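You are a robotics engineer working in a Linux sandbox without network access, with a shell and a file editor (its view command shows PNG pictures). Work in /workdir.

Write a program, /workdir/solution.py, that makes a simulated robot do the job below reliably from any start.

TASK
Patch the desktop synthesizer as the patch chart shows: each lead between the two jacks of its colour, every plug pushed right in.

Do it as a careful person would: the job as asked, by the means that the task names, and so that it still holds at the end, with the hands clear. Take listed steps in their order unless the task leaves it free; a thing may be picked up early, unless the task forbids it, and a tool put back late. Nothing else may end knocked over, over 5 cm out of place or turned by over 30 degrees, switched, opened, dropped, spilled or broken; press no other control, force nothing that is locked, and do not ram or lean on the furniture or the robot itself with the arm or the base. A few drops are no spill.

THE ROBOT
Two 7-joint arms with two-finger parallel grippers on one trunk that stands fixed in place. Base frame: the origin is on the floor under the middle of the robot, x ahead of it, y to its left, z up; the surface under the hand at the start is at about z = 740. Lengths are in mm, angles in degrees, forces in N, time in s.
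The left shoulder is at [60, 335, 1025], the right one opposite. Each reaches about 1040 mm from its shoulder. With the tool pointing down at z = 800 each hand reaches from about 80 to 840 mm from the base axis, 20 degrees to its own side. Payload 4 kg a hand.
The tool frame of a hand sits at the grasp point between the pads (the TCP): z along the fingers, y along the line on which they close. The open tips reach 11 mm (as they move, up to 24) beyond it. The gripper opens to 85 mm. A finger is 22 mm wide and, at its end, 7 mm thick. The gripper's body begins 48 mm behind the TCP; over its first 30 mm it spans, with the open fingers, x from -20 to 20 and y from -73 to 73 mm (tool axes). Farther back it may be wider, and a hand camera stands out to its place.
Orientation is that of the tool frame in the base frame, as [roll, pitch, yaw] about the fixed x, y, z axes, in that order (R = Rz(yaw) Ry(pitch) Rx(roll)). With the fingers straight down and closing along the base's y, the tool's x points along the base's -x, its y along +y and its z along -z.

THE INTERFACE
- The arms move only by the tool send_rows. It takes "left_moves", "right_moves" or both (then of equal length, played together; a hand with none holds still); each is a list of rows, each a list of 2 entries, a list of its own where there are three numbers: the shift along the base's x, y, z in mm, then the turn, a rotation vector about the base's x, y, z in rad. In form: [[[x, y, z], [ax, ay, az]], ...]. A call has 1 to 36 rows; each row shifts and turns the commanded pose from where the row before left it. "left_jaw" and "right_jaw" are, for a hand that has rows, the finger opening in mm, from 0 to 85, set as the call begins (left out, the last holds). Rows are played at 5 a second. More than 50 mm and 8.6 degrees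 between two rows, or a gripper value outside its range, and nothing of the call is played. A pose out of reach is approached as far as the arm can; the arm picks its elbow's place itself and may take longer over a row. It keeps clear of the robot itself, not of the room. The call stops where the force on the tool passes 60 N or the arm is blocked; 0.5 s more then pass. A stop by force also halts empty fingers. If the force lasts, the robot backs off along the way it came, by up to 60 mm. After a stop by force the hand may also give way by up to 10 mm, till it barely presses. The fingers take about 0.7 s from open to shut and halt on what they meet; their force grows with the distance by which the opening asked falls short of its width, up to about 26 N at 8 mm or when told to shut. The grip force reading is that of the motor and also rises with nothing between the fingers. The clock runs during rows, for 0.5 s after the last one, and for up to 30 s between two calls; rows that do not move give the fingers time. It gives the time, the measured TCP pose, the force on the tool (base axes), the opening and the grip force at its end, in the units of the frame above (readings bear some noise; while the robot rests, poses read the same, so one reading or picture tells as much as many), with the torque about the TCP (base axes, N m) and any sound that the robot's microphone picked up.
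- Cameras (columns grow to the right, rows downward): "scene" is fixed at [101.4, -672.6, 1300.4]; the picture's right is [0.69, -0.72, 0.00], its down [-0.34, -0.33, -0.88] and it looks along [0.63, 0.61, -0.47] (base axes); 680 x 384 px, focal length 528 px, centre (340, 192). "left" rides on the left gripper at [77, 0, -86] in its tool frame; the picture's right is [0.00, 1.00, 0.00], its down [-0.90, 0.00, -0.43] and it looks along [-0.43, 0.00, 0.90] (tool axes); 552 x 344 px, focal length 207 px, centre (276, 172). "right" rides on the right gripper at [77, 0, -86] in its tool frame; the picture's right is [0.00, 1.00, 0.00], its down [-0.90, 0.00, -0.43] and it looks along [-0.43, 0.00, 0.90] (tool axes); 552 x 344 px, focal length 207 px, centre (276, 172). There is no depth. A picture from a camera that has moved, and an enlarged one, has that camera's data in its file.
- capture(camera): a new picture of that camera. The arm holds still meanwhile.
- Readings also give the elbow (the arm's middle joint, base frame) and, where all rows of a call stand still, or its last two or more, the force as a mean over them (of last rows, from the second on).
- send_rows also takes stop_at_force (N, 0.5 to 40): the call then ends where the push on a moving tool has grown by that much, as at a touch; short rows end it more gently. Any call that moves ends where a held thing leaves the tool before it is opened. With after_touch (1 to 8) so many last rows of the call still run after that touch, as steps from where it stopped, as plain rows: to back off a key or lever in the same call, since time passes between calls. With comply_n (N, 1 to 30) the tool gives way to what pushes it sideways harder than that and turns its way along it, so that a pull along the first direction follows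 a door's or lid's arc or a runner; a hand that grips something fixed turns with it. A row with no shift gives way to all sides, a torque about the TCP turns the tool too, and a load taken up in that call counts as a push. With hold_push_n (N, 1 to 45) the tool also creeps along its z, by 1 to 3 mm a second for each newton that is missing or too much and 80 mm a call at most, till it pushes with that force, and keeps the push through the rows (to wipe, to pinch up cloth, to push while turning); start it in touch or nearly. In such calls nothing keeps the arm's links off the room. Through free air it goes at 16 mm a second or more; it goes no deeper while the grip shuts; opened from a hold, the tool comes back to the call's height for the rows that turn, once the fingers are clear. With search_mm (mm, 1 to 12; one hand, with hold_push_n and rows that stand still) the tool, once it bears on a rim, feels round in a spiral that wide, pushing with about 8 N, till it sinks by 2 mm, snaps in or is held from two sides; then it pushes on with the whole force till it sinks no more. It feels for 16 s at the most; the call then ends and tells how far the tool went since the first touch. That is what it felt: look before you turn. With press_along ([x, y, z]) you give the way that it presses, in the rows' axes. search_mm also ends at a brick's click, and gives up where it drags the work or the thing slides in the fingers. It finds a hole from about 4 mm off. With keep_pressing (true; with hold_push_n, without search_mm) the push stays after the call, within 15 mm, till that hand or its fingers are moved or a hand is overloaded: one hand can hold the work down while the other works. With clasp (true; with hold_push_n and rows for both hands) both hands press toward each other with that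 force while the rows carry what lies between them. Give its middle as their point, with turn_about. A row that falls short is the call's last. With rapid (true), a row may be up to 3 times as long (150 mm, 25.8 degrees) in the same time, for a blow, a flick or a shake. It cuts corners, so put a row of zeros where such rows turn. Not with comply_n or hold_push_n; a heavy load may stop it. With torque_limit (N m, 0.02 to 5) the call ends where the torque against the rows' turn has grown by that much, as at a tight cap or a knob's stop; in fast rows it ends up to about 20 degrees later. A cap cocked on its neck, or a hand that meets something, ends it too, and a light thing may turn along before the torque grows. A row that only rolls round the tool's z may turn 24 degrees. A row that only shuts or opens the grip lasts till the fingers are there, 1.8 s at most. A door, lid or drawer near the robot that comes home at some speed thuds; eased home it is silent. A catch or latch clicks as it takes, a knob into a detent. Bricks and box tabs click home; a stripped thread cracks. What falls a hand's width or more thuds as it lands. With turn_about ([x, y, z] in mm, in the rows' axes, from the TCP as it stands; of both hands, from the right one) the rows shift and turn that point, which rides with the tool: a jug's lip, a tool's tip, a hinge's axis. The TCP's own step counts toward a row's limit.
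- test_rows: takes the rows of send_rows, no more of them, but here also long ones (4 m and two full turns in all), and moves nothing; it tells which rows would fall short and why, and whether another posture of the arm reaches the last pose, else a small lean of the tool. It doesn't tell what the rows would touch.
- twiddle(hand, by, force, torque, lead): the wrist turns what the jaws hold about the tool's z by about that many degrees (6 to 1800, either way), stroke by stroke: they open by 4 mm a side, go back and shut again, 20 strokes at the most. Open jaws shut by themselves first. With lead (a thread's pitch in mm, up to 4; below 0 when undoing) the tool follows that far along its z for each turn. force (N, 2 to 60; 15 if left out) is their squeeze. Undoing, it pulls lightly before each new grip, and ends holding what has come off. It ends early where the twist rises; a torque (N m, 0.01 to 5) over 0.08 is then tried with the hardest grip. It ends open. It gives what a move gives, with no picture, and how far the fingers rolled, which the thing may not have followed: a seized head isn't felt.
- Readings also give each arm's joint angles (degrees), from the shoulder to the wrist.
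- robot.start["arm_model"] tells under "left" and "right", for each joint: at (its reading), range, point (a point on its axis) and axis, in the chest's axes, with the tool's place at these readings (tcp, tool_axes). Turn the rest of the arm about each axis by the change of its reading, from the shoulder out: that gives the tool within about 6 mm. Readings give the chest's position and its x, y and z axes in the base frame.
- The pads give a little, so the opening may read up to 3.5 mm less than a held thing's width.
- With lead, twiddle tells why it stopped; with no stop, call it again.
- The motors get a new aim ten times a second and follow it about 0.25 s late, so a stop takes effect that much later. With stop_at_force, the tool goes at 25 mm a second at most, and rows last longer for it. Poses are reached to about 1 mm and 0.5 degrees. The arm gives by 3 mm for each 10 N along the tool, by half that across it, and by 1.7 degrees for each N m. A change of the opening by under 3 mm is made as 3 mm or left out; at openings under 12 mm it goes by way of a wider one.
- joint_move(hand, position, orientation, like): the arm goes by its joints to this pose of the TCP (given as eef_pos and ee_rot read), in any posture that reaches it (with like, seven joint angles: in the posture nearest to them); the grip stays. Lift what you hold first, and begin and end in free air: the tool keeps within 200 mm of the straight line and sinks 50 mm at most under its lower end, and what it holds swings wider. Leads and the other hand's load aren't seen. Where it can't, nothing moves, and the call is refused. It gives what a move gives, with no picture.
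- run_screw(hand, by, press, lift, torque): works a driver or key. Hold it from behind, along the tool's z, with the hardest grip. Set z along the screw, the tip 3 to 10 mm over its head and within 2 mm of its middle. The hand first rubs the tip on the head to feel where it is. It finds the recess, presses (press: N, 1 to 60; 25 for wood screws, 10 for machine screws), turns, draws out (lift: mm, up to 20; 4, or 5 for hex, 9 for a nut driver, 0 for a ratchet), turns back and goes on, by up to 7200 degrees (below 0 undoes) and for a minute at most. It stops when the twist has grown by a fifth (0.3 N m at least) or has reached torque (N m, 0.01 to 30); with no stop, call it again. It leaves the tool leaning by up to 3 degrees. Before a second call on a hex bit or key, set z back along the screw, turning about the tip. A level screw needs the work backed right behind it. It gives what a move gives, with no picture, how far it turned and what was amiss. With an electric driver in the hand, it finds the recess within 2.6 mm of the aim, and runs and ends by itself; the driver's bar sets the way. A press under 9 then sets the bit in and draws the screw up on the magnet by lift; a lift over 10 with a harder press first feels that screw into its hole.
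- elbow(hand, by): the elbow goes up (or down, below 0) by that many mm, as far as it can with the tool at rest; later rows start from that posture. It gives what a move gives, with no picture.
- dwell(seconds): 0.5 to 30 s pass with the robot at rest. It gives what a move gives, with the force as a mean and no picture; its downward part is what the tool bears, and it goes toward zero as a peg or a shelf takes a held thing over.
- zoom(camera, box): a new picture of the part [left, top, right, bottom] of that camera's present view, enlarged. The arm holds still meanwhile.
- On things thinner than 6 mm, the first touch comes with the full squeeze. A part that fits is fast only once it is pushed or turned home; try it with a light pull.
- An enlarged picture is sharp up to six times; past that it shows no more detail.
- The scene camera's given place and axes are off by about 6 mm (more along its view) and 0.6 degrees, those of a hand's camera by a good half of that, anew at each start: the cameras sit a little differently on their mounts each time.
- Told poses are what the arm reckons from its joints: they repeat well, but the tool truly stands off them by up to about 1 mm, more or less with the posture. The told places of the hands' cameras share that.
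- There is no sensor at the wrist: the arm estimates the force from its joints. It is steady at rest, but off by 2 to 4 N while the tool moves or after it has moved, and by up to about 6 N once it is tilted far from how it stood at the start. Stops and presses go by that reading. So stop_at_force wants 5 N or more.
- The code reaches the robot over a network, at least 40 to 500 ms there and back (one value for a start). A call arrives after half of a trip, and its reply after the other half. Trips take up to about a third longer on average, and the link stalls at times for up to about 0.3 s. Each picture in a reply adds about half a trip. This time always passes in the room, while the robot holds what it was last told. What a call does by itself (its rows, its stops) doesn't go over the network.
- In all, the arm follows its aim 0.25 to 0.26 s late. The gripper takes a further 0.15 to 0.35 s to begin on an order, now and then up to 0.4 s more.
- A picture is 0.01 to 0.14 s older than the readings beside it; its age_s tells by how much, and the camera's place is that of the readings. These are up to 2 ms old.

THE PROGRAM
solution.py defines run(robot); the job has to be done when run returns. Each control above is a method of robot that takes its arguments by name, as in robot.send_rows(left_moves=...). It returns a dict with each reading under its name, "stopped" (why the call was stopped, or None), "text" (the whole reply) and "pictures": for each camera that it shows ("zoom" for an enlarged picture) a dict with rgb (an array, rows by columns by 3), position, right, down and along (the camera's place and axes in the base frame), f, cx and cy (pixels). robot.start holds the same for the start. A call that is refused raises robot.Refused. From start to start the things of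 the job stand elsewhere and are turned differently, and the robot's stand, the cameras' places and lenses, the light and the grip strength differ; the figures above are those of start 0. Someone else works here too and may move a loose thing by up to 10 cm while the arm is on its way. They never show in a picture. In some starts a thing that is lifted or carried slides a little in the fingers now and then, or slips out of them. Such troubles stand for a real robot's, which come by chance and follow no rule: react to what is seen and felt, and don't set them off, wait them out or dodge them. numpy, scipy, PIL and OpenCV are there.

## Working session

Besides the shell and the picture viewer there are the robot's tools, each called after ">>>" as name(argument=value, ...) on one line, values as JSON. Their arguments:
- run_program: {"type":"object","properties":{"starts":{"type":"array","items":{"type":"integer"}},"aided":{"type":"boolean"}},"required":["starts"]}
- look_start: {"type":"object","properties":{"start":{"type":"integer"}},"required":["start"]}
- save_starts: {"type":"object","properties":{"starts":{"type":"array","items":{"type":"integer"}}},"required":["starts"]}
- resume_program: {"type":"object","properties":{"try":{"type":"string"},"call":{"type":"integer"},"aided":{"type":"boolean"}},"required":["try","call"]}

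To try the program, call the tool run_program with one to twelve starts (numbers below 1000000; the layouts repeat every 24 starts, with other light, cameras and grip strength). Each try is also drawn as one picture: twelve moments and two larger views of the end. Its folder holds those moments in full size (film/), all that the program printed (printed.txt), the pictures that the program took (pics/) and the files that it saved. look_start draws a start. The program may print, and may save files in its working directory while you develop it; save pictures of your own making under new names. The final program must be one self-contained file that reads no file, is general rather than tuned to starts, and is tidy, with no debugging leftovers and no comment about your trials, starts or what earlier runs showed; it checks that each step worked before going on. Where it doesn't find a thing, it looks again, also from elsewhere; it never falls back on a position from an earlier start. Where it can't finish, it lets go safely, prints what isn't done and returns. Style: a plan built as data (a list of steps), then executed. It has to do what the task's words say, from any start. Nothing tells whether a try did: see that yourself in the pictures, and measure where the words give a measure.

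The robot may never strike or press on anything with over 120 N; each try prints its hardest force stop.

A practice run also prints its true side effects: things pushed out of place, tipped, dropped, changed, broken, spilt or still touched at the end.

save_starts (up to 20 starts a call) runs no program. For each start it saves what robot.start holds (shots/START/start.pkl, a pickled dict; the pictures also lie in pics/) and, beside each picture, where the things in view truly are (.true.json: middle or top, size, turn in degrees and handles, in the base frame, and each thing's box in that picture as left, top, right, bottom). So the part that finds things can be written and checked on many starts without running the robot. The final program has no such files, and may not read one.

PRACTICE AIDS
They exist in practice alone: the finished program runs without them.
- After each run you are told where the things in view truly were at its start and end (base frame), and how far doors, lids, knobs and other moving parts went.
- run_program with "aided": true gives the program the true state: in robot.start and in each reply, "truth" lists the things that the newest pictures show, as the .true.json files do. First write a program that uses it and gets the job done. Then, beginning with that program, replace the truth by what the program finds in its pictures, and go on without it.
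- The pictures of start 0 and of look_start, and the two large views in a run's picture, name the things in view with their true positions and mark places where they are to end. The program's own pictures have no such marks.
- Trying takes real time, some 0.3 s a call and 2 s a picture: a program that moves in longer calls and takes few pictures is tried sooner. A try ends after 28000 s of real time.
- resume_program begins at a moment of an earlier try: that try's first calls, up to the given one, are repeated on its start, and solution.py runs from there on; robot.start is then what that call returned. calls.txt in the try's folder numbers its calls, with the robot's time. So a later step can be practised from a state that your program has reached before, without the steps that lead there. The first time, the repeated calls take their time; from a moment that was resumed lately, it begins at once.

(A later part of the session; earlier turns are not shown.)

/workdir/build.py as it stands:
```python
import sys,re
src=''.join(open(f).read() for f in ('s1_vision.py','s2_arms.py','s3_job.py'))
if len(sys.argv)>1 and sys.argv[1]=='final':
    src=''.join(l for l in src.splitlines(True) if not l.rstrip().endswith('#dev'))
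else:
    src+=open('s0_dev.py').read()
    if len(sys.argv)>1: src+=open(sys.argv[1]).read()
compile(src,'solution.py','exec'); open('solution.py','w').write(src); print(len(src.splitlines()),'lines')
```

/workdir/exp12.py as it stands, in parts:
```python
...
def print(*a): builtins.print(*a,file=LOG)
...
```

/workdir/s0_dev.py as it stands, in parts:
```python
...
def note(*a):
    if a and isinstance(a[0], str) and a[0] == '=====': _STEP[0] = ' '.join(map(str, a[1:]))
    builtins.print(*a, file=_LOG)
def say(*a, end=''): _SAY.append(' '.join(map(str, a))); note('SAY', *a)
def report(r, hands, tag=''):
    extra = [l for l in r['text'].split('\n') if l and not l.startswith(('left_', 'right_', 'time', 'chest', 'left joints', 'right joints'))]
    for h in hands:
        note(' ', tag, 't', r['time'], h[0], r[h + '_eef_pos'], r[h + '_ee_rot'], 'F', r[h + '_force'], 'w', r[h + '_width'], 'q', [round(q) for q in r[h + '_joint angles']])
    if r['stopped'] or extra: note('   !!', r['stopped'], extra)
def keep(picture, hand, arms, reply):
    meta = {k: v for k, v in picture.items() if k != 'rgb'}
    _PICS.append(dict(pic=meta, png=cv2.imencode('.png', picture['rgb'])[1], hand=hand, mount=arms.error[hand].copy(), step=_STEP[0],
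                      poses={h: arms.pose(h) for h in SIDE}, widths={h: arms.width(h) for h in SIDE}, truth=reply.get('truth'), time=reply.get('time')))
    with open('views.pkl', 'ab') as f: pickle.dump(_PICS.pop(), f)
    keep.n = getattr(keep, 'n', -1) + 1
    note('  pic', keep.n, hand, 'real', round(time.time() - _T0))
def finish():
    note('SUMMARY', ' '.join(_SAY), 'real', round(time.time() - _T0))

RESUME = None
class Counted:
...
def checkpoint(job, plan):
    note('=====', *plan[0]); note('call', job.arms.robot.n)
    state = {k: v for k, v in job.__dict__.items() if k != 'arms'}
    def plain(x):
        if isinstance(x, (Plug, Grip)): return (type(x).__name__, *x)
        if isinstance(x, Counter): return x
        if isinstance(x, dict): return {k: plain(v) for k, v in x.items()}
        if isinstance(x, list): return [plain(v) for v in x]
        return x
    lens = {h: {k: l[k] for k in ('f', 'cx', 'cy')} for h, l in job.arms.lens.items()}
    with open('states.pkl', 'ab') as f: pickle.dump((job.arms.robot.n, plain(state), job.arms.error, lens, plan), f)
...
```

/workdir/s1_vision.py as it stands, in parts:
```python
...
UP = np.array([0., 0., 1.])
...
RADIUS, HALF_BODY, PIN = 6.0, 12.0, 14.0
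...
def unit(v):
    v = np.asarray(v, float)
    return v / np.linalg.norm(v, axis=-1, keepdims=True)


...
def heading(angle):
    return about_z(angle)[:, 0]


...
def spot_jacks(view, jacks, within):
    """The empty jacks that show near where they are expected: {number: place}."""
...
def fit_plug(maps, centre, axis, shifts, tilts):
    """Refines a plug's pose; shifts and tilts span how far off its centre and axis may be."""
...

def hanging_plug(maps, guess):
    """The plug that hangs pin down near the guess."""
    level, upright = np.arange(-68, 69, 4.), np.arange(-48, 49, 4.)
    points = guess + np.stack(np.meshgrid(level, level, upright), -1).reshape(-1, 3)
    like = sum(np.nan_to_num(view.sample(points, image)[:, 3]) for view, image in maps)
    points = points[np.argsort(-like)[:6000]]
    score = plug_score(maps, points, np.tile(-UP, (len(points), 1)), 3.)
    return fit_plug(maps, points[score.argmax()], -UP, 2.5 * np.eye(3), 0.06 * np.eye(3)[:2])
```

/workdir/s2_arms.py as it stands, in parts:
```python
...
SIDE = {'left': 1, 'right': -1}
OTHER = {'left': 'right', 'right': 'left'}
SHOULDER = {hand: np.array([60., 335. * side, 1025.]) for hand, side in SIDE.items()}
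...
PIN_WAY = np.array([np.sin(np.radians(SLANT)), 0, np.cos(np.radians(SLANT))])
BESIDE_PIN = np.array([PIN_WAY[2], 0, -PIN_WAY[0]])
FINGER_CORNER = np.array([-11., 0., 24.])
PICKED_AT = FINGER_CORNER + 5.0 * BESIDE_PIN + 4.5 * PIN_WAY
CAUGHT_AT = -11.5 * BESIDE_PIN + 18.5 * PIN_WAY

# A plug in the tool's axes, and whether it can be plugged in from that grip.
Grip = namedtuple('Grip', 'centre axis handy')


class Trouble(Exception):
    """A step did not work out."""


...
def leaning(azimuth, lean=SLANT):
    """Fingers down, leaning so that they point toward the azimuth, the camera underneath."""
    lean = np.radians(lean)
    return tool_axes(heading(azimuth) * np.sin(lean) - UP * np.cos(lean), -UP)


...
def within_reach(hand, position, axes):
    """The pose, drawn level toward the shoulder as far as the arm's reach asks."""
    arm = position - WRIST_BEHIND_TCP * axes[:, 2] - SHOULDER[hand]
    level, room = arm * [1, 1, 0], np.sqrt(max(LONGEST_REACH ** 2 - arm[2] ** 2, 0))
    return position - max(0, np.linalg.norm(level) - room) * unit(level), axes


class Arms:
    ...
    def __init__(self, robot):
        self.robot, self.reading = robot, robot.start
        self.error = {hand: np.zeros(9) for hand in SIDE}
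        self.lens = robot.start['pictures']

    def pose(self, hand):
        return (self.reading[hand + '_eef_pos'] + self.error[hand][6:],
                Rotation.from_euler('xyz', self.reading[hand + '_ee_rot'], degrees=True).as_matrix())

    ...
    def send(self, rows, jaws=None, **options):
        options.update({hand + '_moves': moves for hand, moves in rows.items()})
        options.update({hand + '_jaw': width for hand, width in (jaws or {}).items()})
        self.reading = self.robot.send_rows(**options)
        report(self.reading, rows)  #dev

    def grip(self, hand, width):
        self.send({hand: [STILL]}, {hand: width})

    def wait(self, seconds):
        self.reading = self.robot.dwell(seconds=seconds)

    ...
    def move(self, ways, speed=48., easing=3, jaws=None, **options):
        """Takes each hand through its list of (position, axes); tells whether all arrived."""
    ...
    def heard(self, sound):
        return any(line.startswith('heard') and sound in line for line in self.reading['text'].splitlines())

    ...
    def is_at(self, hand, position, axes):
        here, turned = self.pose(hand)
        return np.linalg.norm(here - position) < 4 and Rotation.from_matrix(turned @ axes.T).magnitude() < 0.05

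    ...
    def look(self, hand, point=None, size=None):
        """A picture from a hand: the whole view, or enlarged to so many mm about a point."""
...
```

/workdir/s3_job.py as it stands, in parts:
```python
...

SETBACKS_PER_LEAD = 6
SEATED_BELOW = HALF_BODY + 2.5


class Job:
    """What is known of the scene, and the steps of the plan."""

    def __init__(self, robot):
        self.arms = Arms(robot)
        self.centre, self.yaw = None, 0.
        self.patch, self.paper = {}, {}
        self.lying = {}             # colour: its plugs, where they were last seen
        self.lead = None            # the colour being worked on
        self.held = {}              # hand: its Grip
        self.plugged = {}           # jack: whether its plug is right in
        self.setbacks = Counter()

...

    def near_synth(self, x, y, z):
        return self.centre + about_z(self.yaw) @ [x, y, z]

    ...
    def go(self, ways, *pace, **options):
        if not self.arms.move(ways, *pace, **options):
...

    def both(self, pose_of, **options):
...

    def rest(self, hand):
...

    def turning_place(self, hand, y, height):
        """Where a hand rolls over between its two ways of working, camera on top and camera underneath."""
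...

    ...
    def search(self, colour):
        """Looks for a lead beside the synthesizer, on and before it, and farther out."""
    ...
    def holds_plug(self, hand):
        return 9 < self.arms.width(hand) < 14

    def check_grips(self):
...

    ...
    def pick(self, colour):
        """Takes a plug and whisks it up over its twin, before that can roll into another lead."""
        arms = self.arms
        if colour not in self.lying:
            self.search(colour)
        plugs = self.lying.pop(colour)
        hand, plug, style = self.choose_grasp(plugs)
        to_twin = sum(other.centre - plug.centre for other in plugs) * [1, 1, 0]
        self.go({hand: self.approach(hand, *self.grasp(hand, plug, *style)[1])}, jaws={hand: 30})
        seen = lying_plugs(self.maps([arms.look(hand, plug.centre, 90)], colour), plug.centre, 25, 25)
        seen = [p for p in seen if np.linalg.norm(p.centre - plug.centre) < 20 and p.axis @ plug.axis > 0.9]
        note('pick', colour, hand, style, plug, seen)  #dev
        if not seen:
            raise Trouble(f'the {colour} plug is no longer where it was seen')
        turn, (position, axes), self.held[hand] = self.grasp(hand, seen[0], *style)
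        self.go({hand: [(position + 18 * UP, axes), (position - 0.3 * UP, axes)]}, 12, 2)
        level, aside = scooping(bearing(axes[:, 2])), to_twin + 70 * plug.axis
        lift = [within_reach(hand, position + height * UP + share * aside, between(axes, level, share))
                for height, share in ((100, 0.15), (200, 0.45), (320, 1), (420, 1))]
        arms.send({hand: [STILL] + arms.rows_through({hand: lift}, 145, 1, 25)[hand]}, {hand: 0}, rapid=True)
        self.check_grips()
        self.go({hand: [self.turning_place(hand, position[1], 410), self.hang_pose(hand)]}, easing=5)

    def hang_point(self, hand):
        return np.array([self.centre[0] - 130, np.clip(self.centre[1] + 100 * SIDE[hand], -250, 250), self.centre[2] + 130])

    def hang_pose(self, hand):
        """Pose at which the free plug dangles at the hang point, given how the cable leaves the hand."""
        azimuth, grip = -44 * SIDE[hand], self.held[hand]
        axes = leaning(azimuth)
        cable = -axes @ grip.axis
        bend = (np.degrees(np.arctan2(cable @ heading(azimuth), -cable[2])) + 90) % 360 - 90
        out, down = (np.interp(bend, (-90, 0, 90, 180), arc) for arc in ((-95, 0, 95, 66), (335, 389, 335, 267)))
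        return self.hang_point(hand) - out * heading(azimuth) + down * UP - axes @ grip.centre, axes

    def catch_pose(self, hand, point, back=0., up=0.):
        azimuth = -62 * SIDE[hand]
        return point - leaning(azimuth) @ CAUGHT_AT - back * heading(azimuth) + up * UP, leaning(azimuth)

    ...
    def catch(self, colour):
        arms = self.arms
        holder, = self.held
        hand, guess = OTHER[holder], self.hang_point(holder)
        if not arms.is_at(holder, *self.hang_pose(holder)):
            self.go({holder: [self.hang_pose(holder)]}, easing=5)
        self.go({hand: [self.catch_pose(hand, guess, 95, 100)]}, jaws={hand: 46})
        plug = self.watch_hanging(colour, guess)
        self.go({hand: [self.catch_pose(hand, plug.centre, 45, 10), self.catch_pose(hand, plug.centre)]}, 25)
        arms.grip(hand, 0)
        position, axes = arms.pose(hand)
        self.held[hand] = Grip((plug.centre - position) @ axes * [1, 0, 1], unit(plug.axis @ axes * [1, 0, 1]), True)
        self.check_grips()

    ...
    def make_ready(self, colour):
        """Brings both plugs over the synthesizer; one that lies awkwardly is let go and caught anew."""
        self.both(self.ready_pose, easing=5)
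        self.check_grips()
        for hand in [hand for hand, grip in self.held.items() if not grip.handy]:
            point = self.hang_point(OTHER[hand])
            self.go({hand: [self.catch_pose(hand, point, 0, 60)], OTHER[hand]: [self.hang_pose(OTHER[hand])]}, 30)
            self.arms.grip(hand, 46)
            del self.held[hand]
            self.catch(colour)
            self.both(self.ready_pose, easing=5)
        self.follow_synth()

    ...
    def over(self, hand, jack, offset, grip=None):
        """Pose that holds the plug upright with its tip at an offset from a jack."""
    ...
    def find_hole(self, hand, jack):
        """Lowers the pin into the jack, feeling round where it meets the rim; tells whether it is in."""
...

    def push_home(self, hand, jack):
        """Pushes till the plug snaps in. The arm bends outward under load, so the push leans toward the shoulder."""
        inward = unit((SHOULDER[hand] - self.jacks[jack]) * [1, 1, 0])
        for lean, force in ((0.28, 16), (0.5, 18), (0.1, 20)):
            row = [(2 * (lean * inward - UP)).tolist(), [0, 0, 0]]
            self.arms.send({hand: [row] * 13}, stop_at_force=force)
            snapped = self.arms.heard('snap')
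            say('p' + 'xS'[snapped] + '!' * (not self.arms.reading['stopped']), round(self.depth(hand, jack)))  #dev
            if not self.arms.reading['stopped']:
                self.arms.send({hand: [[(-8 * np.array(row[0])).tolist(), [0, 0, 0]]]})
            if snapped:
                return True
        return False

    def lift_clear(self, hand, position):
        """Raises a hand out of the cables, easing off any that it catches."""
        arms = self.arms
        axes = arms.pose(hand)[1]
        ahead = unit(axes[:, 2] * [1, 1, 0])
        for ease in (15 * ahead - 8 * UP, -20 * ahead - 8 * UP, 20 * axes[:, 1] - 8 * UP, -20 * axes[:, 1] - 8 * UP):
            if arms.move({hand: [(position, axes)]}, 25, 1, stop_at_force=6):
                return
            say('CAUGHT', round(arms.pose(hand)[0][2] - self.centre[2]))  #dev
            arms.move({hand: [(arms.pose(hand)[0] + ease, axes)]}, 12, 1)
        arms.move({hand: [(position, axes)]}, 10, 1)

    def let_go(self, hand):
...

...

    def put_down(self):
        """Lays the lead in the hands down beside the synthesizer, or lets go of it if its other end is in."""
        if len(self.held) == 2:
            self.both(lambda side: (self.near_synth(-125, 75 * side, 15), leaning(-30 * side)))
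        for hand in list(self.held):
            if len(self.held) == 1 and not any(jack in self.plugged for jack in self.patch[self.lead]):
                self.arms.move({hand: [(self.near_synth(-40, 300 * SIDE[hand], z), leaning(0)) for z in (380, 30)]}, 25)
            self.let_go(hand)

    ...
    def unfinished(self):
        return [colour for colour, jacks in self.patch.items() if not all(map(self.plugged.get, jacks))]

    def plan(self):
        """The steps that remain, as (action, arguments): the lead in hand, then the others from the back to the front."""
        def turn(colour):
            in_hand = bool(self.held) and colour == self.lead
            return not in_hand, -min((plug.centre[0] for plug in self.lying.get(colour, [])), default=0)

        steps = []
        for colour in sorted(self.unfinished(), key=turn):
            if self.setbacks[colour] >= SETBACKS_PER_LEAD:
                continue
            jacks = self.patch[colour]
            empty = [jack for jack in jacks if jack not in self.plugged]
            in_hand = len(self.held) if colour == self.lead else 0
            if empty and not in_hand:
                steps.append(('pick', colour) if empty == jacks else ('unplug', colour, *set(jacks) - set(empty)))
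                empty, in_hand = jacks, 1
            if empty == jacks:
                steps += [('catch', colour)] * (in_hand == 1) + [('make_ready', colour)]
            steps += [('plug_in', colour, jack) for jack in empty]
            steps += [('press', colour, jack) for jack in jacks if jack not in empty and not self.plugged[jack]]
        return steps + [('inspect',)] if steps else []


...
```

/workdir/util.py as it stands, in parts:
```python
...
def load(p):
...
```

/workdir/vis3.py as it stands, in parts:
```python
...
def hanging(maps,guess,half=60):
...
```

```bash
cd /workdir && cat > t24.py <<'E'
import sys,re,glob,collections
for f in sorted(glob.glob(f'runs/{sys.argv[1]}*/log.txt')):
    step='';out=collections.OrderedDict()
    for l in open(f):
        if l.startswith('====='): step=l.split(None,1)[1].strip()
        m=re.search(r' ([lr]) \[.* q (\[.*\])',l)
        if m:
            q=eval(m[2])
            if abs(q[6])>=168 or abs(q[5])>=112: out.setdefault(step+' '+m[1],q)
        if 'out of reach' in l: out.setdefault(step+' OUT',l[l.find('(row'):][:70].strip())
    print(f); 
    for k,v in list(out.items())[:14]: print('   ',k,v)
E
python3 t24.py 026; python3 - <<'E'
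import pickle
s=pickle.load(open('/workdir/shots/0/start.pkl','rb'))
for j in s['arm_model']['left']['joints'] if 'joints' in s['arm_model']['left'] else [s['arm_model']['left']]: print(j)
E
awk '/===== pick red/,/===== make_ready/' runs/026_start10/log.txt | cut -c1-200 | head -60
```

```text
runs/026_start10/log.txt
    catch yellow l [-39, 59, -108, 102, 61, 64, 170]
    pick orange l [-58, 51, -128, 84, 52, 88, 173]
    pick purple r [-28, 22, -84, 78, 27, 64, 171]
    catch purple l [-39, 60, -109, 102, 62, 65, 170]
    pick blue l [-58, 51, -128, 84, 52, 88, 172]
    pick red r [-26, 19, -78, 78, 22, 63, 176]
    catch red l [-38, 60, -110, 102, 62, 66, 169]
    pick pink l [-57, 52, -129, 83, 54, 90, 172]
    catch pink r [3, 41, -67, 82, 44, 47, 169]
    pick white r [-27, 20, -81, 78, 24, 64, 173]
    catch white l [-38, 62, -111, 101, 64, 68, 169]
    pick green l [-57, 52, -129, 83, 54, 90, 172]
    catch green r [3, 41, -67, 82, 44, 47, 169]
runs/026_start27/log.txt
    pick orange l [-61, 44, -121, 85, 44, 80, 175]
    pick blue l [-56, 48, -126, 86, 51, 85, 170]
    pick purple r [-38, 24, -94, 81, 30, 66, 171]
    pick pink l [-57, 48, -126, 85, 50, 85, 170]
    pick red r [-38, 25, -96, 81, 32, 66, 170]
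    pick green l [-56, 48, -127, 85, 51, 86, 169]
    pick white r [-38, 27, -98, 82, 34, 67, 168]
runs/026_start61/log.txt
    catch yellow l [-23, 43, -85, 95, 47, 48, 173]
    pick orange l [-49, 41, -116, 84, 47, 78, 168]
    pick blue l [-49, 40, -116, 84, 46, 77, 168]
    pick green l [-50, 40, -115, 84, 45, 77, 168]
runs/026_start8/log.txt
    pick orange l [-39, 39, -104, 47, 43, 96, 175]
    catch orange l [-22, 53, -144, 49, 89, 117, 175]
    catch orange OUT (row 3: joint 6, 7 at its end (1 is at the shoulder); short by 3.0 mm
    catch yellow l [-40, 78, -130, 100, 73, 91, 172]
    plug_in yellow 1 r [17, 57, -50, 55, 45, 48, 172]
    plug_in yellow 12 r [34, 75, -46, 31, 49, 48, 172]
    catch purple l [-45, 73, -123, 100, 67, 83, 175]
    catch red l [-44, 73, -124, 100, 68, 83, 175]
    pick green OUT (row 8: joint 4 at its end (1 is at the shoulder); short by 12.0 mm an
    pick blue OUT (row 8: joint 4 at its end (1 is at the shoulder); short by 13.0 mm an
    pick pink l [-57, 54, -129, 80, 55, 93, 176]
    catch pink r [12, 39, -54, 77, 34, 45, 176]
    inspect l [-44, 82, -114, 84, 85, 89, 176]
    inspect OUT (row 6: joint 7 at its end (1 is at the shoulder); short by 3.0 mm and
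{'at': [0.31, 14.23, -30.47, 81.35, 7.07, 86.41, 149.43], 'range': [[-175.0, 175.0], [-126.0, 126.0], [-175.0, 175.0], [2.0, 145.0], [-175.0, 175.0], [-117.0, 117.0], [-175.0, 175.0]], 'point': [[60.0, 330.0, -128.4], [60.0, 335.4, 0.0], [111.8, 341.5, 203.9], [160.3, 335.7, 408.6], [336.5, 224.8, 396.1], [427.5, 171.0, 389.4], [427.1, 170.7, 221.9]], 'axis': [[0.0, 0.0, -1.0], [0.0054, 1.0, 0.0], [0.2459, -0.0013, 0.9693], [0.4962, 0.8592, -0.1247], [0.8602, -0.506, -0.0638], [0.5069, 0.862, -0.0019], [-0.0019, -0.0011, -1.0]], 'slides': [False, False, False, False, False, False, False], 'tcp': [426.8, 170.5, 79.9], 'tool_axes': [[-1.0, -0.0019, 0.0019], [-0.0019, 1.0, -0.0011], [-0.0019, -0.0011, -1.0]]}
===== pick red
call 163
   t 388.3 r [638.9, -184.1, 824.8] [179.8, -55.4, 91.2] F [0.2, -0.4, -0.5] w 30.4 q [-30, 70, -43, 72, -18, 57, 111]
  pic 50 right real 958
pick red right (False, 35.0) Plug(centre=array([ 637.43, -120.16,  760.56]), axis=array([-0.02,  1.  ,  0.  ]), score=0.815759671330452) [Plug(centre=array([ 637.79, -119.98,  760.56]), axis=array([-0
   t 391.2 r [638.2, -137.8, 778.1] [-179.8, -54.7, 90.0] F [0.0, -0.2, 1.1] w 30.4 q [-26, 74, -42, 74, -18, 49, 112]
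   t 394.0 r [673.9, -68.1, 1198.4] [-179.8, -55.2, 89.6] F [0.2, -0.5, -1.5] w 11.5 q [-10, 50, -42, 32, -21, 88, 72]
   t 400.7 r [503.8, -38.1, 1216.1] [-179.7, 35.0, -135.6] F [1.1, -0.7, 0.4] w 11.5 q [-26, 19, -78, 78, 22, 63, 176]
===== catch red
call 169
   t 403.4 l [511.0, 113.7, 1049.1] [-179.8, 34.9, 118.1] F [0.2, 3.1, -0.3] w 46.1 q [-38, 60, -110, 102, 62, 66, 169]
  pic 51 left real 991
  pic 52 right real 992
hanging red Plug(centre=array([567.82, -25.8 , 925.29]), axis=array([-0.05,  0.05, -1.  ]), score=0.8544343981197537) off [  6.11 -46.26  -5.27]
  pic 53 left real 995
  pic 54 right real 996
hanging red Plug(centre=array([567.88, -25.74, 925.28]), axis=array([-0.04,  0.05, -1.  ]), score=0.8541792079573824) off [  6.17 -46.2   -5.28]
   t 411.9 l [562.7, -15.6, 942.6] [179.7, 35.2, 117.8] F [0.6, 2.0, 0.5] w 46.1 q [-17, 66, -90, 96, 78, 54, 159]
   t 413.5 l [562.5, -15.4, 942.9] [179.7, 35.2, 117.8] F [0.9, 2.1, 0.5] w 10.9 q [-17, 66, -90, 96, 78, 54, 159]
===== make_ready red
```

```bash
cd /workdir && sed -n 548,590p runs/026_start10/log.txt | cut -c1-150 | sed 's/ q \[.*//'; for r in runs/026_*; do grep -h "^hanging" $r/log.txt | sed 's/Plug.*off//' | awk '!s[$2]++' | tr '\n' ' ' | sed 's/hanging//g; s/  */ /g'; echo; done
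```

```text
call 303
   t 710.7 l [570.0, 229.0, 929.6] [-179.7, 34.9, 170.1] F [-0.4, 2.1, -0.3] w 20.0
   t 710.7 r [573.5, 9.0, 930.4] [179.9, 34.9, -170.1] F [0.5, 1.1, -0.6] w 20.0
  pic 86 left real 1857
  pic 87 right real 1858
   t 713.4 l [639.2, 249.7, 949.5] [180.0, 25.4, 140.0] F [-0.1, 1.1, 0.7] w 20.0
   t 713.4 r [643.8, -11.5, 952.2] [179.9, 25.0, -140.0] F [-0.9, 3.7, -0.1] w 20.0
  pic 88 left real 1861
  pic 89 right real 1862
   t 716.1 l [670.2, 210.9, 989.8] [179.5, 9.7, -179.8] F [-1.5, 1.1, -0.5] w 20.0
   t 716.1 r [673.5, 30.4, 991.3] [-179.7, 9.7, -180.0] F [-0.6, 1.5, -0.1] w 20.0
  pic 90 left real 1866
  pic 91 right real 1867
   t 719.0 l [539.4, 343.2, 1019.7] [179.9, 25.2, 179.5] F [1.0, 1.6, 1.2] w 20.0
   t 719.0 r [539.9, -197.7, 1021.1] [179.9, 25.4, 179.9] F [0.8, 3.1, 1.1] w 20.0
===== press red 16
call 313
   t 721.7 l [633.8, 84.8, 882.9] [-179.8, 34.7, 160.4] F [0.4, 1.3, 0.0] w 24.0
   t 724.2 l [650.9, 77.8, 857.7] [-179.6, 34.9, 160.3] F [-0.4, 2.3, 3.3] w 24.0
   !! stopped in row 9 (left hand): the force on the tool changed by as much as was asked; the commanded pose now lies on the row's line, as far along
   t 725.5 l [650.1, 78.6, 855.3] [-179.6, 34.9, 160.3] F [-0.4, 2.1, 1.1] w 0.0
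SETBACK a red plug is not in the fingers
   t 726.9 l [650.5, 79.1, 855.3] [-179.7, 35.0, 160.3] F [0.5, 1.7, 0.9] w 30.1
   t 730.0 l [618.1, 91.4, 904.6] [-179.6, 35.0, 160.3] F [2.1, 1.3, 0.9] w 30.1
   t 732.4 l [539.4, 341.9, 1020.6] [179.8, 25.0, 179.7] F [0.6, 1.5, -0.2] w 30.1
   t 733.7 r [540.7, -198.8, 1021.1] [179.9, 25.3, 179.8] F [-0.1, 2.6, 1.3] w 20.0
===== press red 16
call 320
   t 736.5 l [633.3, 84.4, 882.2] [-179.9, 35.1, 160.2] F [0.5, 1.5, 2.4] w 24.0
   t 739.6 l [663.4, 74.5, 836.1] [-179.8, 35.2, 159.7] F [0.2, 4.1, 5.0] w 24.0
   t 740.9 l [663.5, 74.1, 836.0] [-179.8, 35.1, 160.0] F [-0.2, 2.5, 4.7] w 11.5
SAY  press 16
   t 743.5 l [663.2, 74.2, 833.4] [-179.8, 35.5, 160.0] F [-1.3, 2.4, 3.7] w 11.5
   !! stopped in row 10 (left hand): the force on the tool changed by as much as was asked; the commanded pose now lies on the row's line, as far alon
SAY pS 10
   t 744.8 l [663.7, 75.5, 832.4] [-179.9, 35.0, 159.9] F [0.8, 4.0, 3.0] w 20.0
   t 750.6 l [626.0, 88.6, 952.6] [-180.0, 35.0, 159.8] F [-0.2, 2.6, 0.3] w 20.0
   t 753.1 l [539.1, 342.7, 1020.0] [-179.9, 25.1, -179.9] F [0.3, 1.5, 0.5] w 20.0
===== press purple 5
call 327
   t 755.5 l [585.1, 118.8, 882.1] [-179.8, 34.8, 160.2] F [0.5, 1.5, 0.4] w 24.0
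   t 758.6 l [616.1, 110.0, 833.0] [179.6, 35.1, 159.9] F [1.2, 1.0, 1.6] w 24.0
   t 760.0 l [615.6, 109.2, 833.4] [179.9, 35.1, 159.9] F [-1.1, -1.0, 1.4] w 10.9
 yellow [ 4.8 -40.82 -4.51] orange [ 2.87 44.2 -7.25] purple [ 3.24 -46.58 -3.97] blue [ 2.62 45.96 -5.17] red [ 6.11 -46.26 -5.27] pink [ 4.65 35.06 -4.07] white [ 2.66 -39.62 -3.94] green [ 3.38 35.19 -3.18] 
 orange [ 3.91 44.85 -5.78] yellow [ 1.93 -37.97 -3.96] blue [ 4.58 45.62 -5.53] purple [ 2.75 -37.84 -3.23] pink [ 3.25 45.22 -3.53] red [ 2.5 -39.64 -5.21] green [ 2.13 41.83 -4.31] white [ 2.41 -38.33 -5.32] 
 yellow [ 2.54 -45.94 -4.11] orange [ 3.93 44.66 -7.33] purple [ 3.94 -41.77 -5.96] blue [ 2.25 45.05 -5.22] red [ 4.39 -47.45 -4.88] pink [ 2.19 43.11 -3.9 ] white [ 4.9 -42.11 -3.58] green [ 3.26 45.53 -5.06] 
 yellow [ 1.98 -44.75 -2.51] purple [ 4.77 -35.5 -4.1 ] red [ 4.73 -47.12 -5.81] pink [-8.13 72.03 -4.56] 
```

```bash
cd /workdir && cp s3_job.py old_s3b.py && python3 - <<'E'
s=open('s3_job.py').read()
def rep(a,b,cnt=1):
    global s
    assert s.count(a)>=1,(a,s.count(a))
    s=s.replace(a,b)
rep('''SETBACKS_PER_LEAD = 6
SEATED_BELOW = HALF_BODY + 2.5
''','''SETBACKS_PER_LEAD = 6

# How far a plug stands out of its jack: at the detent, and at most when it is right in.
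AT_DETENT, RIGHT_IN = 6.5, 1.3

# Where a plug comes down beside its jack, one try after the other, to get past the cables.
DESCENTS = [(0, 0), (-18, 0), (18, 0), (-10, -13), (-10, 13)]
''')
rep('''        self.go({hand: [self.turning_place(hand, position[1], 410), self.hang_pose(hand)]}, easing=5)
''','''        arms.move({hand: [self.turning_place(hand, position[1], 410), self.hang_pose(hand)]}, easing=5)
''')
rep("azimuth, grip = -44 * SIDE[hand], self.held[hand]","azimuth, grip = -25 * SIDE[hand], self.held[hand]")
rep("((-95, 0, 95, 66), (335, 389, 335, 267))","((-90, 0, 90, 50), (335, 389, 335, 272))")
rep("return self.hang_point(hand) - out * heading(azimuth) + down * UP - axes @ grip.centre, axes","return self.hang_point(hand) + [-out, 0, down] - axes @ grip.centre, axes")
rep("azimuth = -62 * SIDE[hand]","azimuth = -52 * SIDE[hand]")
rep('''        hand, guess = OTHER[holder], self.hang_point(holder)
        if not arms.is_at(holder, *self.hang_pose(holder)):
            self.go({holder: [self.hang_pose(holder)]}, easing=5)
''','''        hand, hanging = OTHER[holder], self.hang_pose(holder)
        if not arms.is_at(holder, *hanging):
            arms.move({holder: [hanging]}, easing=5)
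        guess = self.hang_point(holder) + arms.pose(holder)[0] - hanging[0]
''')
rep("self.go({hand: [self.catch_pose(hand, point, 0, 60)], OTHER[hand]: [self.hang_pose(OTHER[hand])]}, 30)","self.arms.move({hand: [self.catch_pose(hand, point, 0, 60)], OTHER[hand]: [self.hang_pose(OTHER[hand])]}, 30)")
a=s.index("    def push_home("); b=s.index("    def lift_clear(")
s=s[:a]+'''    def regrip(self, hand, jack, out):
        """Grips the plug that stands so far out of its jack anew, high on its body and without strain."""
        arms = self.arms
        position, axes = self.over(hand, jack, (out - PIN) * UP, STANDING)
        position += axes[:, 1] * ((arms.pose(hand)[0] - position) @ axes[:, 1])
        if self.holds_plug(hand):
            arms.grip(hand, LOOSE)
        arms.move({hand: [(position, axes)]}, 5, 1)
        arms.grip(hand, 0)
        self.held[hand] = STANDING
        self.check_grips()

    def push(self, hand, jack, out, lean):
        """Pushes harder and harder till the plug snaps in, and loosens the fingers; tells whether it snapped.

        The arm bends outward under load, so the push leans toward the shoulder.
        """
        way, travel = lean * unit((SHOULDER[hand] - self.jacks[jack]) * [1, 1, 0]) - UP, 0
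        for step in (out + 10, 4, 4, 4):
            count = int(np.ceil(step / 3))
            self.arms.shift(hand, [way * step / count] * count)
            travel += step
            snapped = self.arms.heard('snap')
            if snapped:
                break
        say('p' + 'xS'[snapped] + str(round((travel - out - 10) / 4)) + '/' + str(round(self.arms.reading[hand + '_force'][2])))  #dev
        self.arms.shift(hand, [(-travel * way - out * UP) / 3] * 3)
        self.arms.grip(hand, LOOSE)
        return snapped

    def stands_out(self, hand, jack):
        view = self.arms.look(hand, self.jacks[jack] + 18 * UP, 70)
        out = standing_plug(self.maps([view], self.lead)[0], self.jacks[jack])[0]
        true = [t['centre'][2] - 809 for t in keep.truth or [] if 'plug' in t['name'] and np.linalg.norm(t['centre'][:2] - self.jacks[jack][:2]) < 6]  #dev
        say(f'h{out:.1f}' + (f'({true[0]:.0f})' if true else ''))  #dev
        out = true[0] if true and TRUST else out  #dev
        return float(np.clip(out, 0, AT_DETENT))

    def push_home(self, hand, jack, out):
        """Pushes the plug in till it is seen to be right in; notes how far it stands out in the end."""
        self.plugged[jack] = out
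        for attempt, lean in enumerate((0.28, 0.12, 0.45)):
            self.regrip(hand, jack, self.plugged[jack])
            snapped = self.push(hand, jack, self.plugged[jack], lean)
            self.plugged[jack] = self.stands_out(hand, jack)
            if attempt and self.plugged[jack] < AT_DETENT - 2 or snapped and self.is_in(jack):
                return

    def draw_out(self, hand, jack):
        self.regrip(hand, jack, self.plugged[jack])
        self.go({hand: [self.over(hand, jack, 15 * UP)]}, 4, 1)
        del self.plugged[jack]
        self.check_grips()

    def insert(self, hand, jack):
        """Finds the jack from just above it and pushes the plug home."""
        self.check_grips()
        self.arms.look(hand, self.jacks[jack] + 15 * UP, 90)  #dev
        if not self.find_hole(hand, jack):
            self.lift_clear(hand, self.over(hand, jack, 130 * UP)[0])
            self.held[hand] = self.held[hand]._replace(handy=self.setbacks[self.lead] % 2 == 0)
            raise Trouble(f'the {self.lead} plug did not find its jack')
        self.push_home(hand, jack, AT_DETENT)

    def free_cables(self, hand, jack):
        """A plug that won't go right in has a cable under it: it is drawn out and comes down another way."""
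        for x, y in DESCENTS:
            if self.is_in(jack):
                return
            say('AGAIN', x, y)  #dev
            self.draw_out(hand, jack)
            self.lift_clear(hand, self.over(hand, jack, 85 * UP)[0])
            self.go({hand: [self.over(hand, jack, offset) for offset in ([x, y, 85], [x, y, 8], [0, 0, 8])]}, 10, 1)
            self.insert(hand, jack)

'''+s[b:]
rep("DESCENTS = [(0, 0), (-18, 0), (18, 0), (-10, -13), (-10, 13)]","DESCENTS = [(-18, 0), (20, 0), (-10, -13), (-10, 13)]")
a=s.index("        self.check_grips()\n        self.arms.look(hand, self.jacks[jack] + 15 * UP, 90)  #dev\n        if not self.find_hole(hand, jack):\n            self.lift_clear(hand, self.over(hand, jack, 130 * UP)[0])\n            self.held[hand] = self.held[hand]._replace(handy=self.setbacks[colour]")
b=s.index("    def put_down(")
s=s[:a]+'''        self.insert(hand, jack)
        self.free_cables(hand, jack)
        self.let_go(hand)

    # ---- putting things right

    def reach_for(self, jack):
        """Puts a hand's fingers round the plug that stands in a jack; tells which hand."""
        hand = 'left' if self.jacks[jack][1] > 0.5 * self.centre[1] else 'right'
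        position, axes = self.over(hand, jack, (self.plugged[jack] - PIN) * UP, STANDING)
        back = axes[:, 2] * [1, 1, 0]
        self.go({hand: [(position + 150 * UP - 110 * back, axes), (position + 50 * UP - 55 * back, axes)]}, jaws={hand: 22})
        self.held[hand] = STANDING
        self.go({hand: [(position, axes)]}, 5, 1, stop_at_force=14)
        return hand

    def press(self, colour, jack):
        hand = self.reach_for(jack)
        say('', 'press', jack)  #dev
        self.push_home(hand, jack, self.plugged[jack])
        self.free_cables(hand, jack)
        self.let_go(hand)

    def unplug(self, colour, jack):
        """Draws a lead whose other end is loose out of its jack and up, to catch that end."""
        hand = self.reach_for(jack)
        self.draw_out(hand, jack)
        self.lift_clear(hand, within_reach(hand, *self.over(hand, jack, [-60, 0, 400]))[0])

    def inspect(self):
        """Looks at all plugs once more, from four sides."""
        views = []
        for x, y, z, azimuth, lean in ((-120, 110, 130, -10, 35), (-70, 150, 130, -40, 35)):
            self.both(lambda side: (self.near_synth(x, y * side, z), leaning(azimuth * side, lean)))
            views += [self.arms.look(hand, self.near_synth(-35, 70 * side, 15), 170) for hand, side in SIDE.items()]
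        self.arms.move({hand: [self.rest(hand)] for hand in SIDE})
        bare = Counter(jack for view in views for jack in spot_jacks(view, self.jacks, 3))
        for colour, jacks in self.patch.items():
            maps = self.maps(views, colour)
            for jack in set(jacks) & set(self.plugged):
                seen = [out for out, score in (standing_plug(one, self.jacks[jack]) for one in maps) if score > 0.35]
                note('inspect', colour, jack, np.round(seen, 1), bare[jack])  #dev
                if bare[jack] and min(seen, default=np.inf) > PIN - 3:
                    del self.plugged[jack]
                elif min(seen, default=0) > 2 * RIGHT_IN:
                    self.plugged[jack] = min(*seen, AT_DETENT)

'''+s[b:]
rep("self.plugged = {}           # jack: whether its plug is right in","self.plugged = {}           # jack: how far its plug stands out")
rep('''    def near_synth(self''','''    def is_in(self, jack):
        return self.plugged.get(jack, np.inf) < RIGHT_IN

    def near_synth(self''')
rep("if not all(map(self.plugged.get, jacks))]","if not all(map(self.is_in, jacks))]")
rep("if jack not in empty and not self.plugged[jack]]","if jack not in empty and not self.is_in(jack)]")
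open('s3_job.py','w').write(s)

s=open('s2_arms.py').read()
rep('''PICKED_AT = FINGER_CORNER + 5.0 * BESIDE_PIN + 4.5 * PIN_WAY
''','')
rep('''Grip = namedtuple('Grip', 'centre axis handy')
''','''Grip = namedtuple('Grip', 'centre axis handy')
STANDING = Grip(CAUGHT_AT + 3.5 * PIN_WAY, PIN_WAY, True)

# An opening that frees a plug and lets no cable in beside it.
LOOSE = 17
''')
rep('''    def wait(self''','''    def shift(self, hand, steps):
        self.send({hand: [[step.tolist(), [0, 0, 0]] for step in steps]})

    def wait(self''')
open('s2_arms.py','w').write(s)

s=open('s1_vision.py').read()
rep("np.arange(-68, 69, 4.), np.arange(-48, 49, 4.)","np.arange(-80, 81, 4.), np.arange(-48, 49, 4.)")
rep('''def hanging_plug(''','''def standing_plug(one_map, jack):
    """How far the plug in a jack stands out, and how clearly it shows."""
    across = unit(np.cross(UP, one_map[0].eye - jack))
    plug = fit_plug([one_map], jack + (HALF_BODY + 2) * UP, -UP, [3 * UP, 0.5 * across], [])
    return plug.centre[2] - jack[2] - HALF_BODY, plug.score


def hanging_plug(''')
open('s1_vision.py','w').write(s)
s=open('s0_dev.py').read()
rep("    keep.n = getattr","    keep.truth = reply.get('truth')\n    keep.n = getattr")
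rep("RESUME = None","RESUME = None; TRUST = True")
open('s0_dev.py','w').write(s)
E
python3 build.py; grep -n "PICKED_AT" s*.py; sed -n '/def plug_in/,/def reach_for/p' s3_job.py
```

```text
1202 lines
    def plug_in(self, colour, jack):
        if len(self.held) == 1 and self.setbacks[colour]:
            self.follow_synth()
        hand = self.bring(colour, jack)
        self.insert(hand, jack)
        self.free_cables(hand, jack)
        self.let_go(hand)

    # ---- putting things right

    def reach_for(self, jack):
```

```bash
cd /workdir && python3 - <<'E'
s=open('s3_job.py').read()
def rep(a,b):
    global s
    assert s.count(a)==1,(a,s.count(a))
    s=s.replace(a,b)
rep('''and loosens the fingers; tells whether it snapped.
''','''and loosens the fingers.
''')
rep('''            snapped = self.arms.heard('snap')
            if snapped:
                break
        say('p' + 'xS'[snapped]''','''            if self.arms.snapped:
                break
        say('p' + 'xS'[self.arms.snapped]''')
rep('''        self.arms.grip(hand, LOOSE)
        return snapped
''','''        self.arms.grip(hand, LOOSE)
''')
a=s.index("    def push_home("); b=s.index("    def draw_out(")
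s=s[:a]+s[b:]
rep('''        self.check_grips()
        self.arms.look(hand, self.jacks[jack] + 15 * UP, 90)  #dev
        if not self.find_hole''','''        self.check_grips()
        self.arms.snapped = False
        self.arms.look(hand, self.jacks[jack] + 15 * UP, 90)  #dev
        if not self.find_hole''')
rep('''        self.push_home(hand, jack, AT_DETENT)
''','''        self.plugged[jack] = AT_DETENT
        for lean in (0.28, 0.12):
            self.regrip(hand, jack)
            self.push(hand, jack, lean)
            self.plugged[jack] = max(self.stands_out(hand, jack), 0 if self.arms.snapped else RIGHT_IN)
            if self.arms.snapped:
                return
''')
rep('''    def regrip(self, hand, jack, out):
        """Grips the plug that stands so far out of its jack anew, high on its body and without strain."""
        arms = self.arms
        position, axes = self.over(hand, jack, (out - PIN) * UP, STANDING)
''','''    def round_plug(self, hand, jack):
        """Pose that has the fingers high on the body of the plug that stands in a jack."""
        return self.over(hand, jack, (self.plugged[jack] - PIN) * UP, STANDING)

    def regrip(self, hand, jack):
        """Grips the plug that stands in a jack anew, so that nothing strains it sideways."""
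        arms = self.arms
        position, axes = self.round_plug(hand, jack)
''')
rep("    def push(self, hand, jack, out, lean):","    def push(self, hand, jack, lean):")
rep("        way, travel = lean * unit((SHOULDER[hand] - self.jacks[jack]) * [1, 1, 0]) - UP, 0\n","        out, travel = self.plugged[jack], 0\n        way = lean * unit((SHOULDER[hand] - self.jacks[jack]) * [1, 1, 0]) - UP\n")
rep("        self.regrip(hand, jack, self.plugged[jack])\n        self.go","        self.regrip(hand, jack)\n        self.go")
rep("        position, axes = self.over(hand, jack, (self.plugged[jack] - PIN) * UP, STANDING)\n        back","        position, axes = self.round_plug(hand, jack)\n        back")
rep('''    def press(self, colour, jack):''','''    def reseat(self, colour, jack):''')
rep('''        say('', 'press', jack)  #dev
        self.push_home(hand, jack, self.plugged[jack])
''','''        say('', 'RESEAT', jack)  #dev
''')
rep("('press', colour, jack)","('reseat', colour, jack)")
open('s3_job.py','w').write(s)
s=open('s2_arms.py').read()
rep("        self.lens = robot.start['pictures']\n","        self.lens = robot.start['pictures']\n        self.snapped = False\n")
rep("        report(self.reading, rows)  #dev\n","        self.snapped = self.heard('snap') or self.snapped\n        report(self.reading, rows)  #dev\n        if self.heard('pop'): say('POP')  #dev\n        if self.heard('thud'): say('THUD')  #dev\n")
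open('s2_arms.py','w').write(s)
E
python3 build.py; sed -n '/def round_plug/,/def lift_clear/p' s3_job.py
```

```text
1205 lines
    def round_plug(self, hand, jack):
        """Pose that has the fingers high on the body of the plug that stands in a jack."""
        return self.over(hand, jack, (self.plugged[jack] - PIN) * UP, STANDING)

    def regrip(self, hand, jack):
        """Grips the plug that stands in a jack anew, so that nothing strains it sideways."""
        arms = self.arms
        position, axes = self.round_plug(hand, jack)
        position += axes[:, 1] * ((arms.pose(hand)[0] - position) @ axes[:, 1])
        if self.holds_plug(hand):
            arms.grip(hand, LOOSE)
        arms.move({hand: [(position, axes)]}, 5, 1)
        arms.grip(hand, 0)
        self.held[hand] = STANDING
        self.check_grips()

    def push(self, hand, jack, lean):
        """Pushes harder and harder till the plug snaps in, and loosens the fingers.

        The arm bends outward under load, so the push leans toward the shoulder.
        """
        out, travel = self.plugged[jack], 0
        way = lean * unit((SHOULDER[hand] - self.jacks[jack]) * [1, 1, 0]) - UP
        for step in (out + 10, 4, 4, 4):
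            count = int(np.ceil(step / 3))
            self.arms.shift(hand, [way * step / count] * count)
            travel += step
            if self.arms.snapped:
                break
        say('p' + 'xS'[self.arms.snapped] + str(round((travel - out - 10) / 4)) + '/' + str(round(self.arms.reading[hand + '_force'][2])))  #dev
        self.arms.shift(hand, [(-travel * way - out * UP) / 3] * 3)
        self.arms.grip(hand, LOOSE)

    def stands_out(self, hand, jack):
        view = self.arms.look(hand, self.jacks[jack] + 18 * UP, 70)
        out = standing_plug(self.maps([view], self.lead)[0], self.jacks[jack])[0]
        true = [t['centre'][2] - 809 for t in keep.truth or [] if 'plug' in t['name'] and np.linalg.norm(t['centre'][:2] - self.jacks[jack][:2]) < 6]  #dev
        say(f'h{out:.1f}' + (f'({true[0]:.0f})' if true else ''))  #dev
        out = true[0] if true and TRUST else out  #dev
        return float(np.clip(out, 0, AT_DETENT))

    def draw_out(self, hand, jack):
        self.regrip(hand, jack)
        self.go({hand: [self.over(hand, jack, 15 * UP)]}, 4, 1)
        del self.plugged[jack]
        self.check_grips()

    def insert(self, hand, jack):
        """Finds the jack from just above it and pushes the plug home."""
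        self.check_grips()
        self.arms.snapped = False
        self.arms.look(hand, self.jacks[jack] + 15 * UP, 90)  #dev
        if not self.find_hole(hand, jack):
            self.lift_clear(hand, self.over(hand, jack, 130 * UP)[0])
            self.held[hand] = self.held[hand]._replace(handy=self.setbacks[self.lead] % 2 == 0)
            raise Trouble(f'the {self.lead} plug did not find its jack')
        self.plugged[jack] = AT_DETENT
        for lean in (0.28, 0.12):
            self.regrip(hand, jack)
            self.push(hand, jack, lean)
            self.plugged[jack] = max(self.stands_out(hand, jack), 0 if self.arms.snapped else RIGHT_IN)
            if self.arms.snapped:
                return

    def free_cables(self, hand, jack):
        """A plug that won't go right in has a cable under it: it is drawn out and comes down another way."""
        for x, y in DESCENTS:
            if self.is_in(jack):
                return
            say('AGAIN', x, y)  #dev
            self.draw_out(hand, jack)
            self.lift_clear(hand, self.over(hand, jack, 85 * UP)[0])
            self.go({hand: [self.over(hand, jack, offset) for offset in ([x, y, 85], [x, y, 8], [0, 0, 8])]}, 10, 1)
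            self.insert(hand, jack)

    def lift_clear(self, hand, position):
```

```bash
cd /workdir && python3 - <<'E'
s=open('s0_dev.py').read()
s=s.replace("    note('=====', *plan[0]);","    if time.time() - _T0 > 3200: finish(); raise RuntimeError('dev time limit')\n    note('=====', *plan[0]);")
open('s0_dev.py','w').write(s)
E
python3 build.py
```

```text
1206 lines
```

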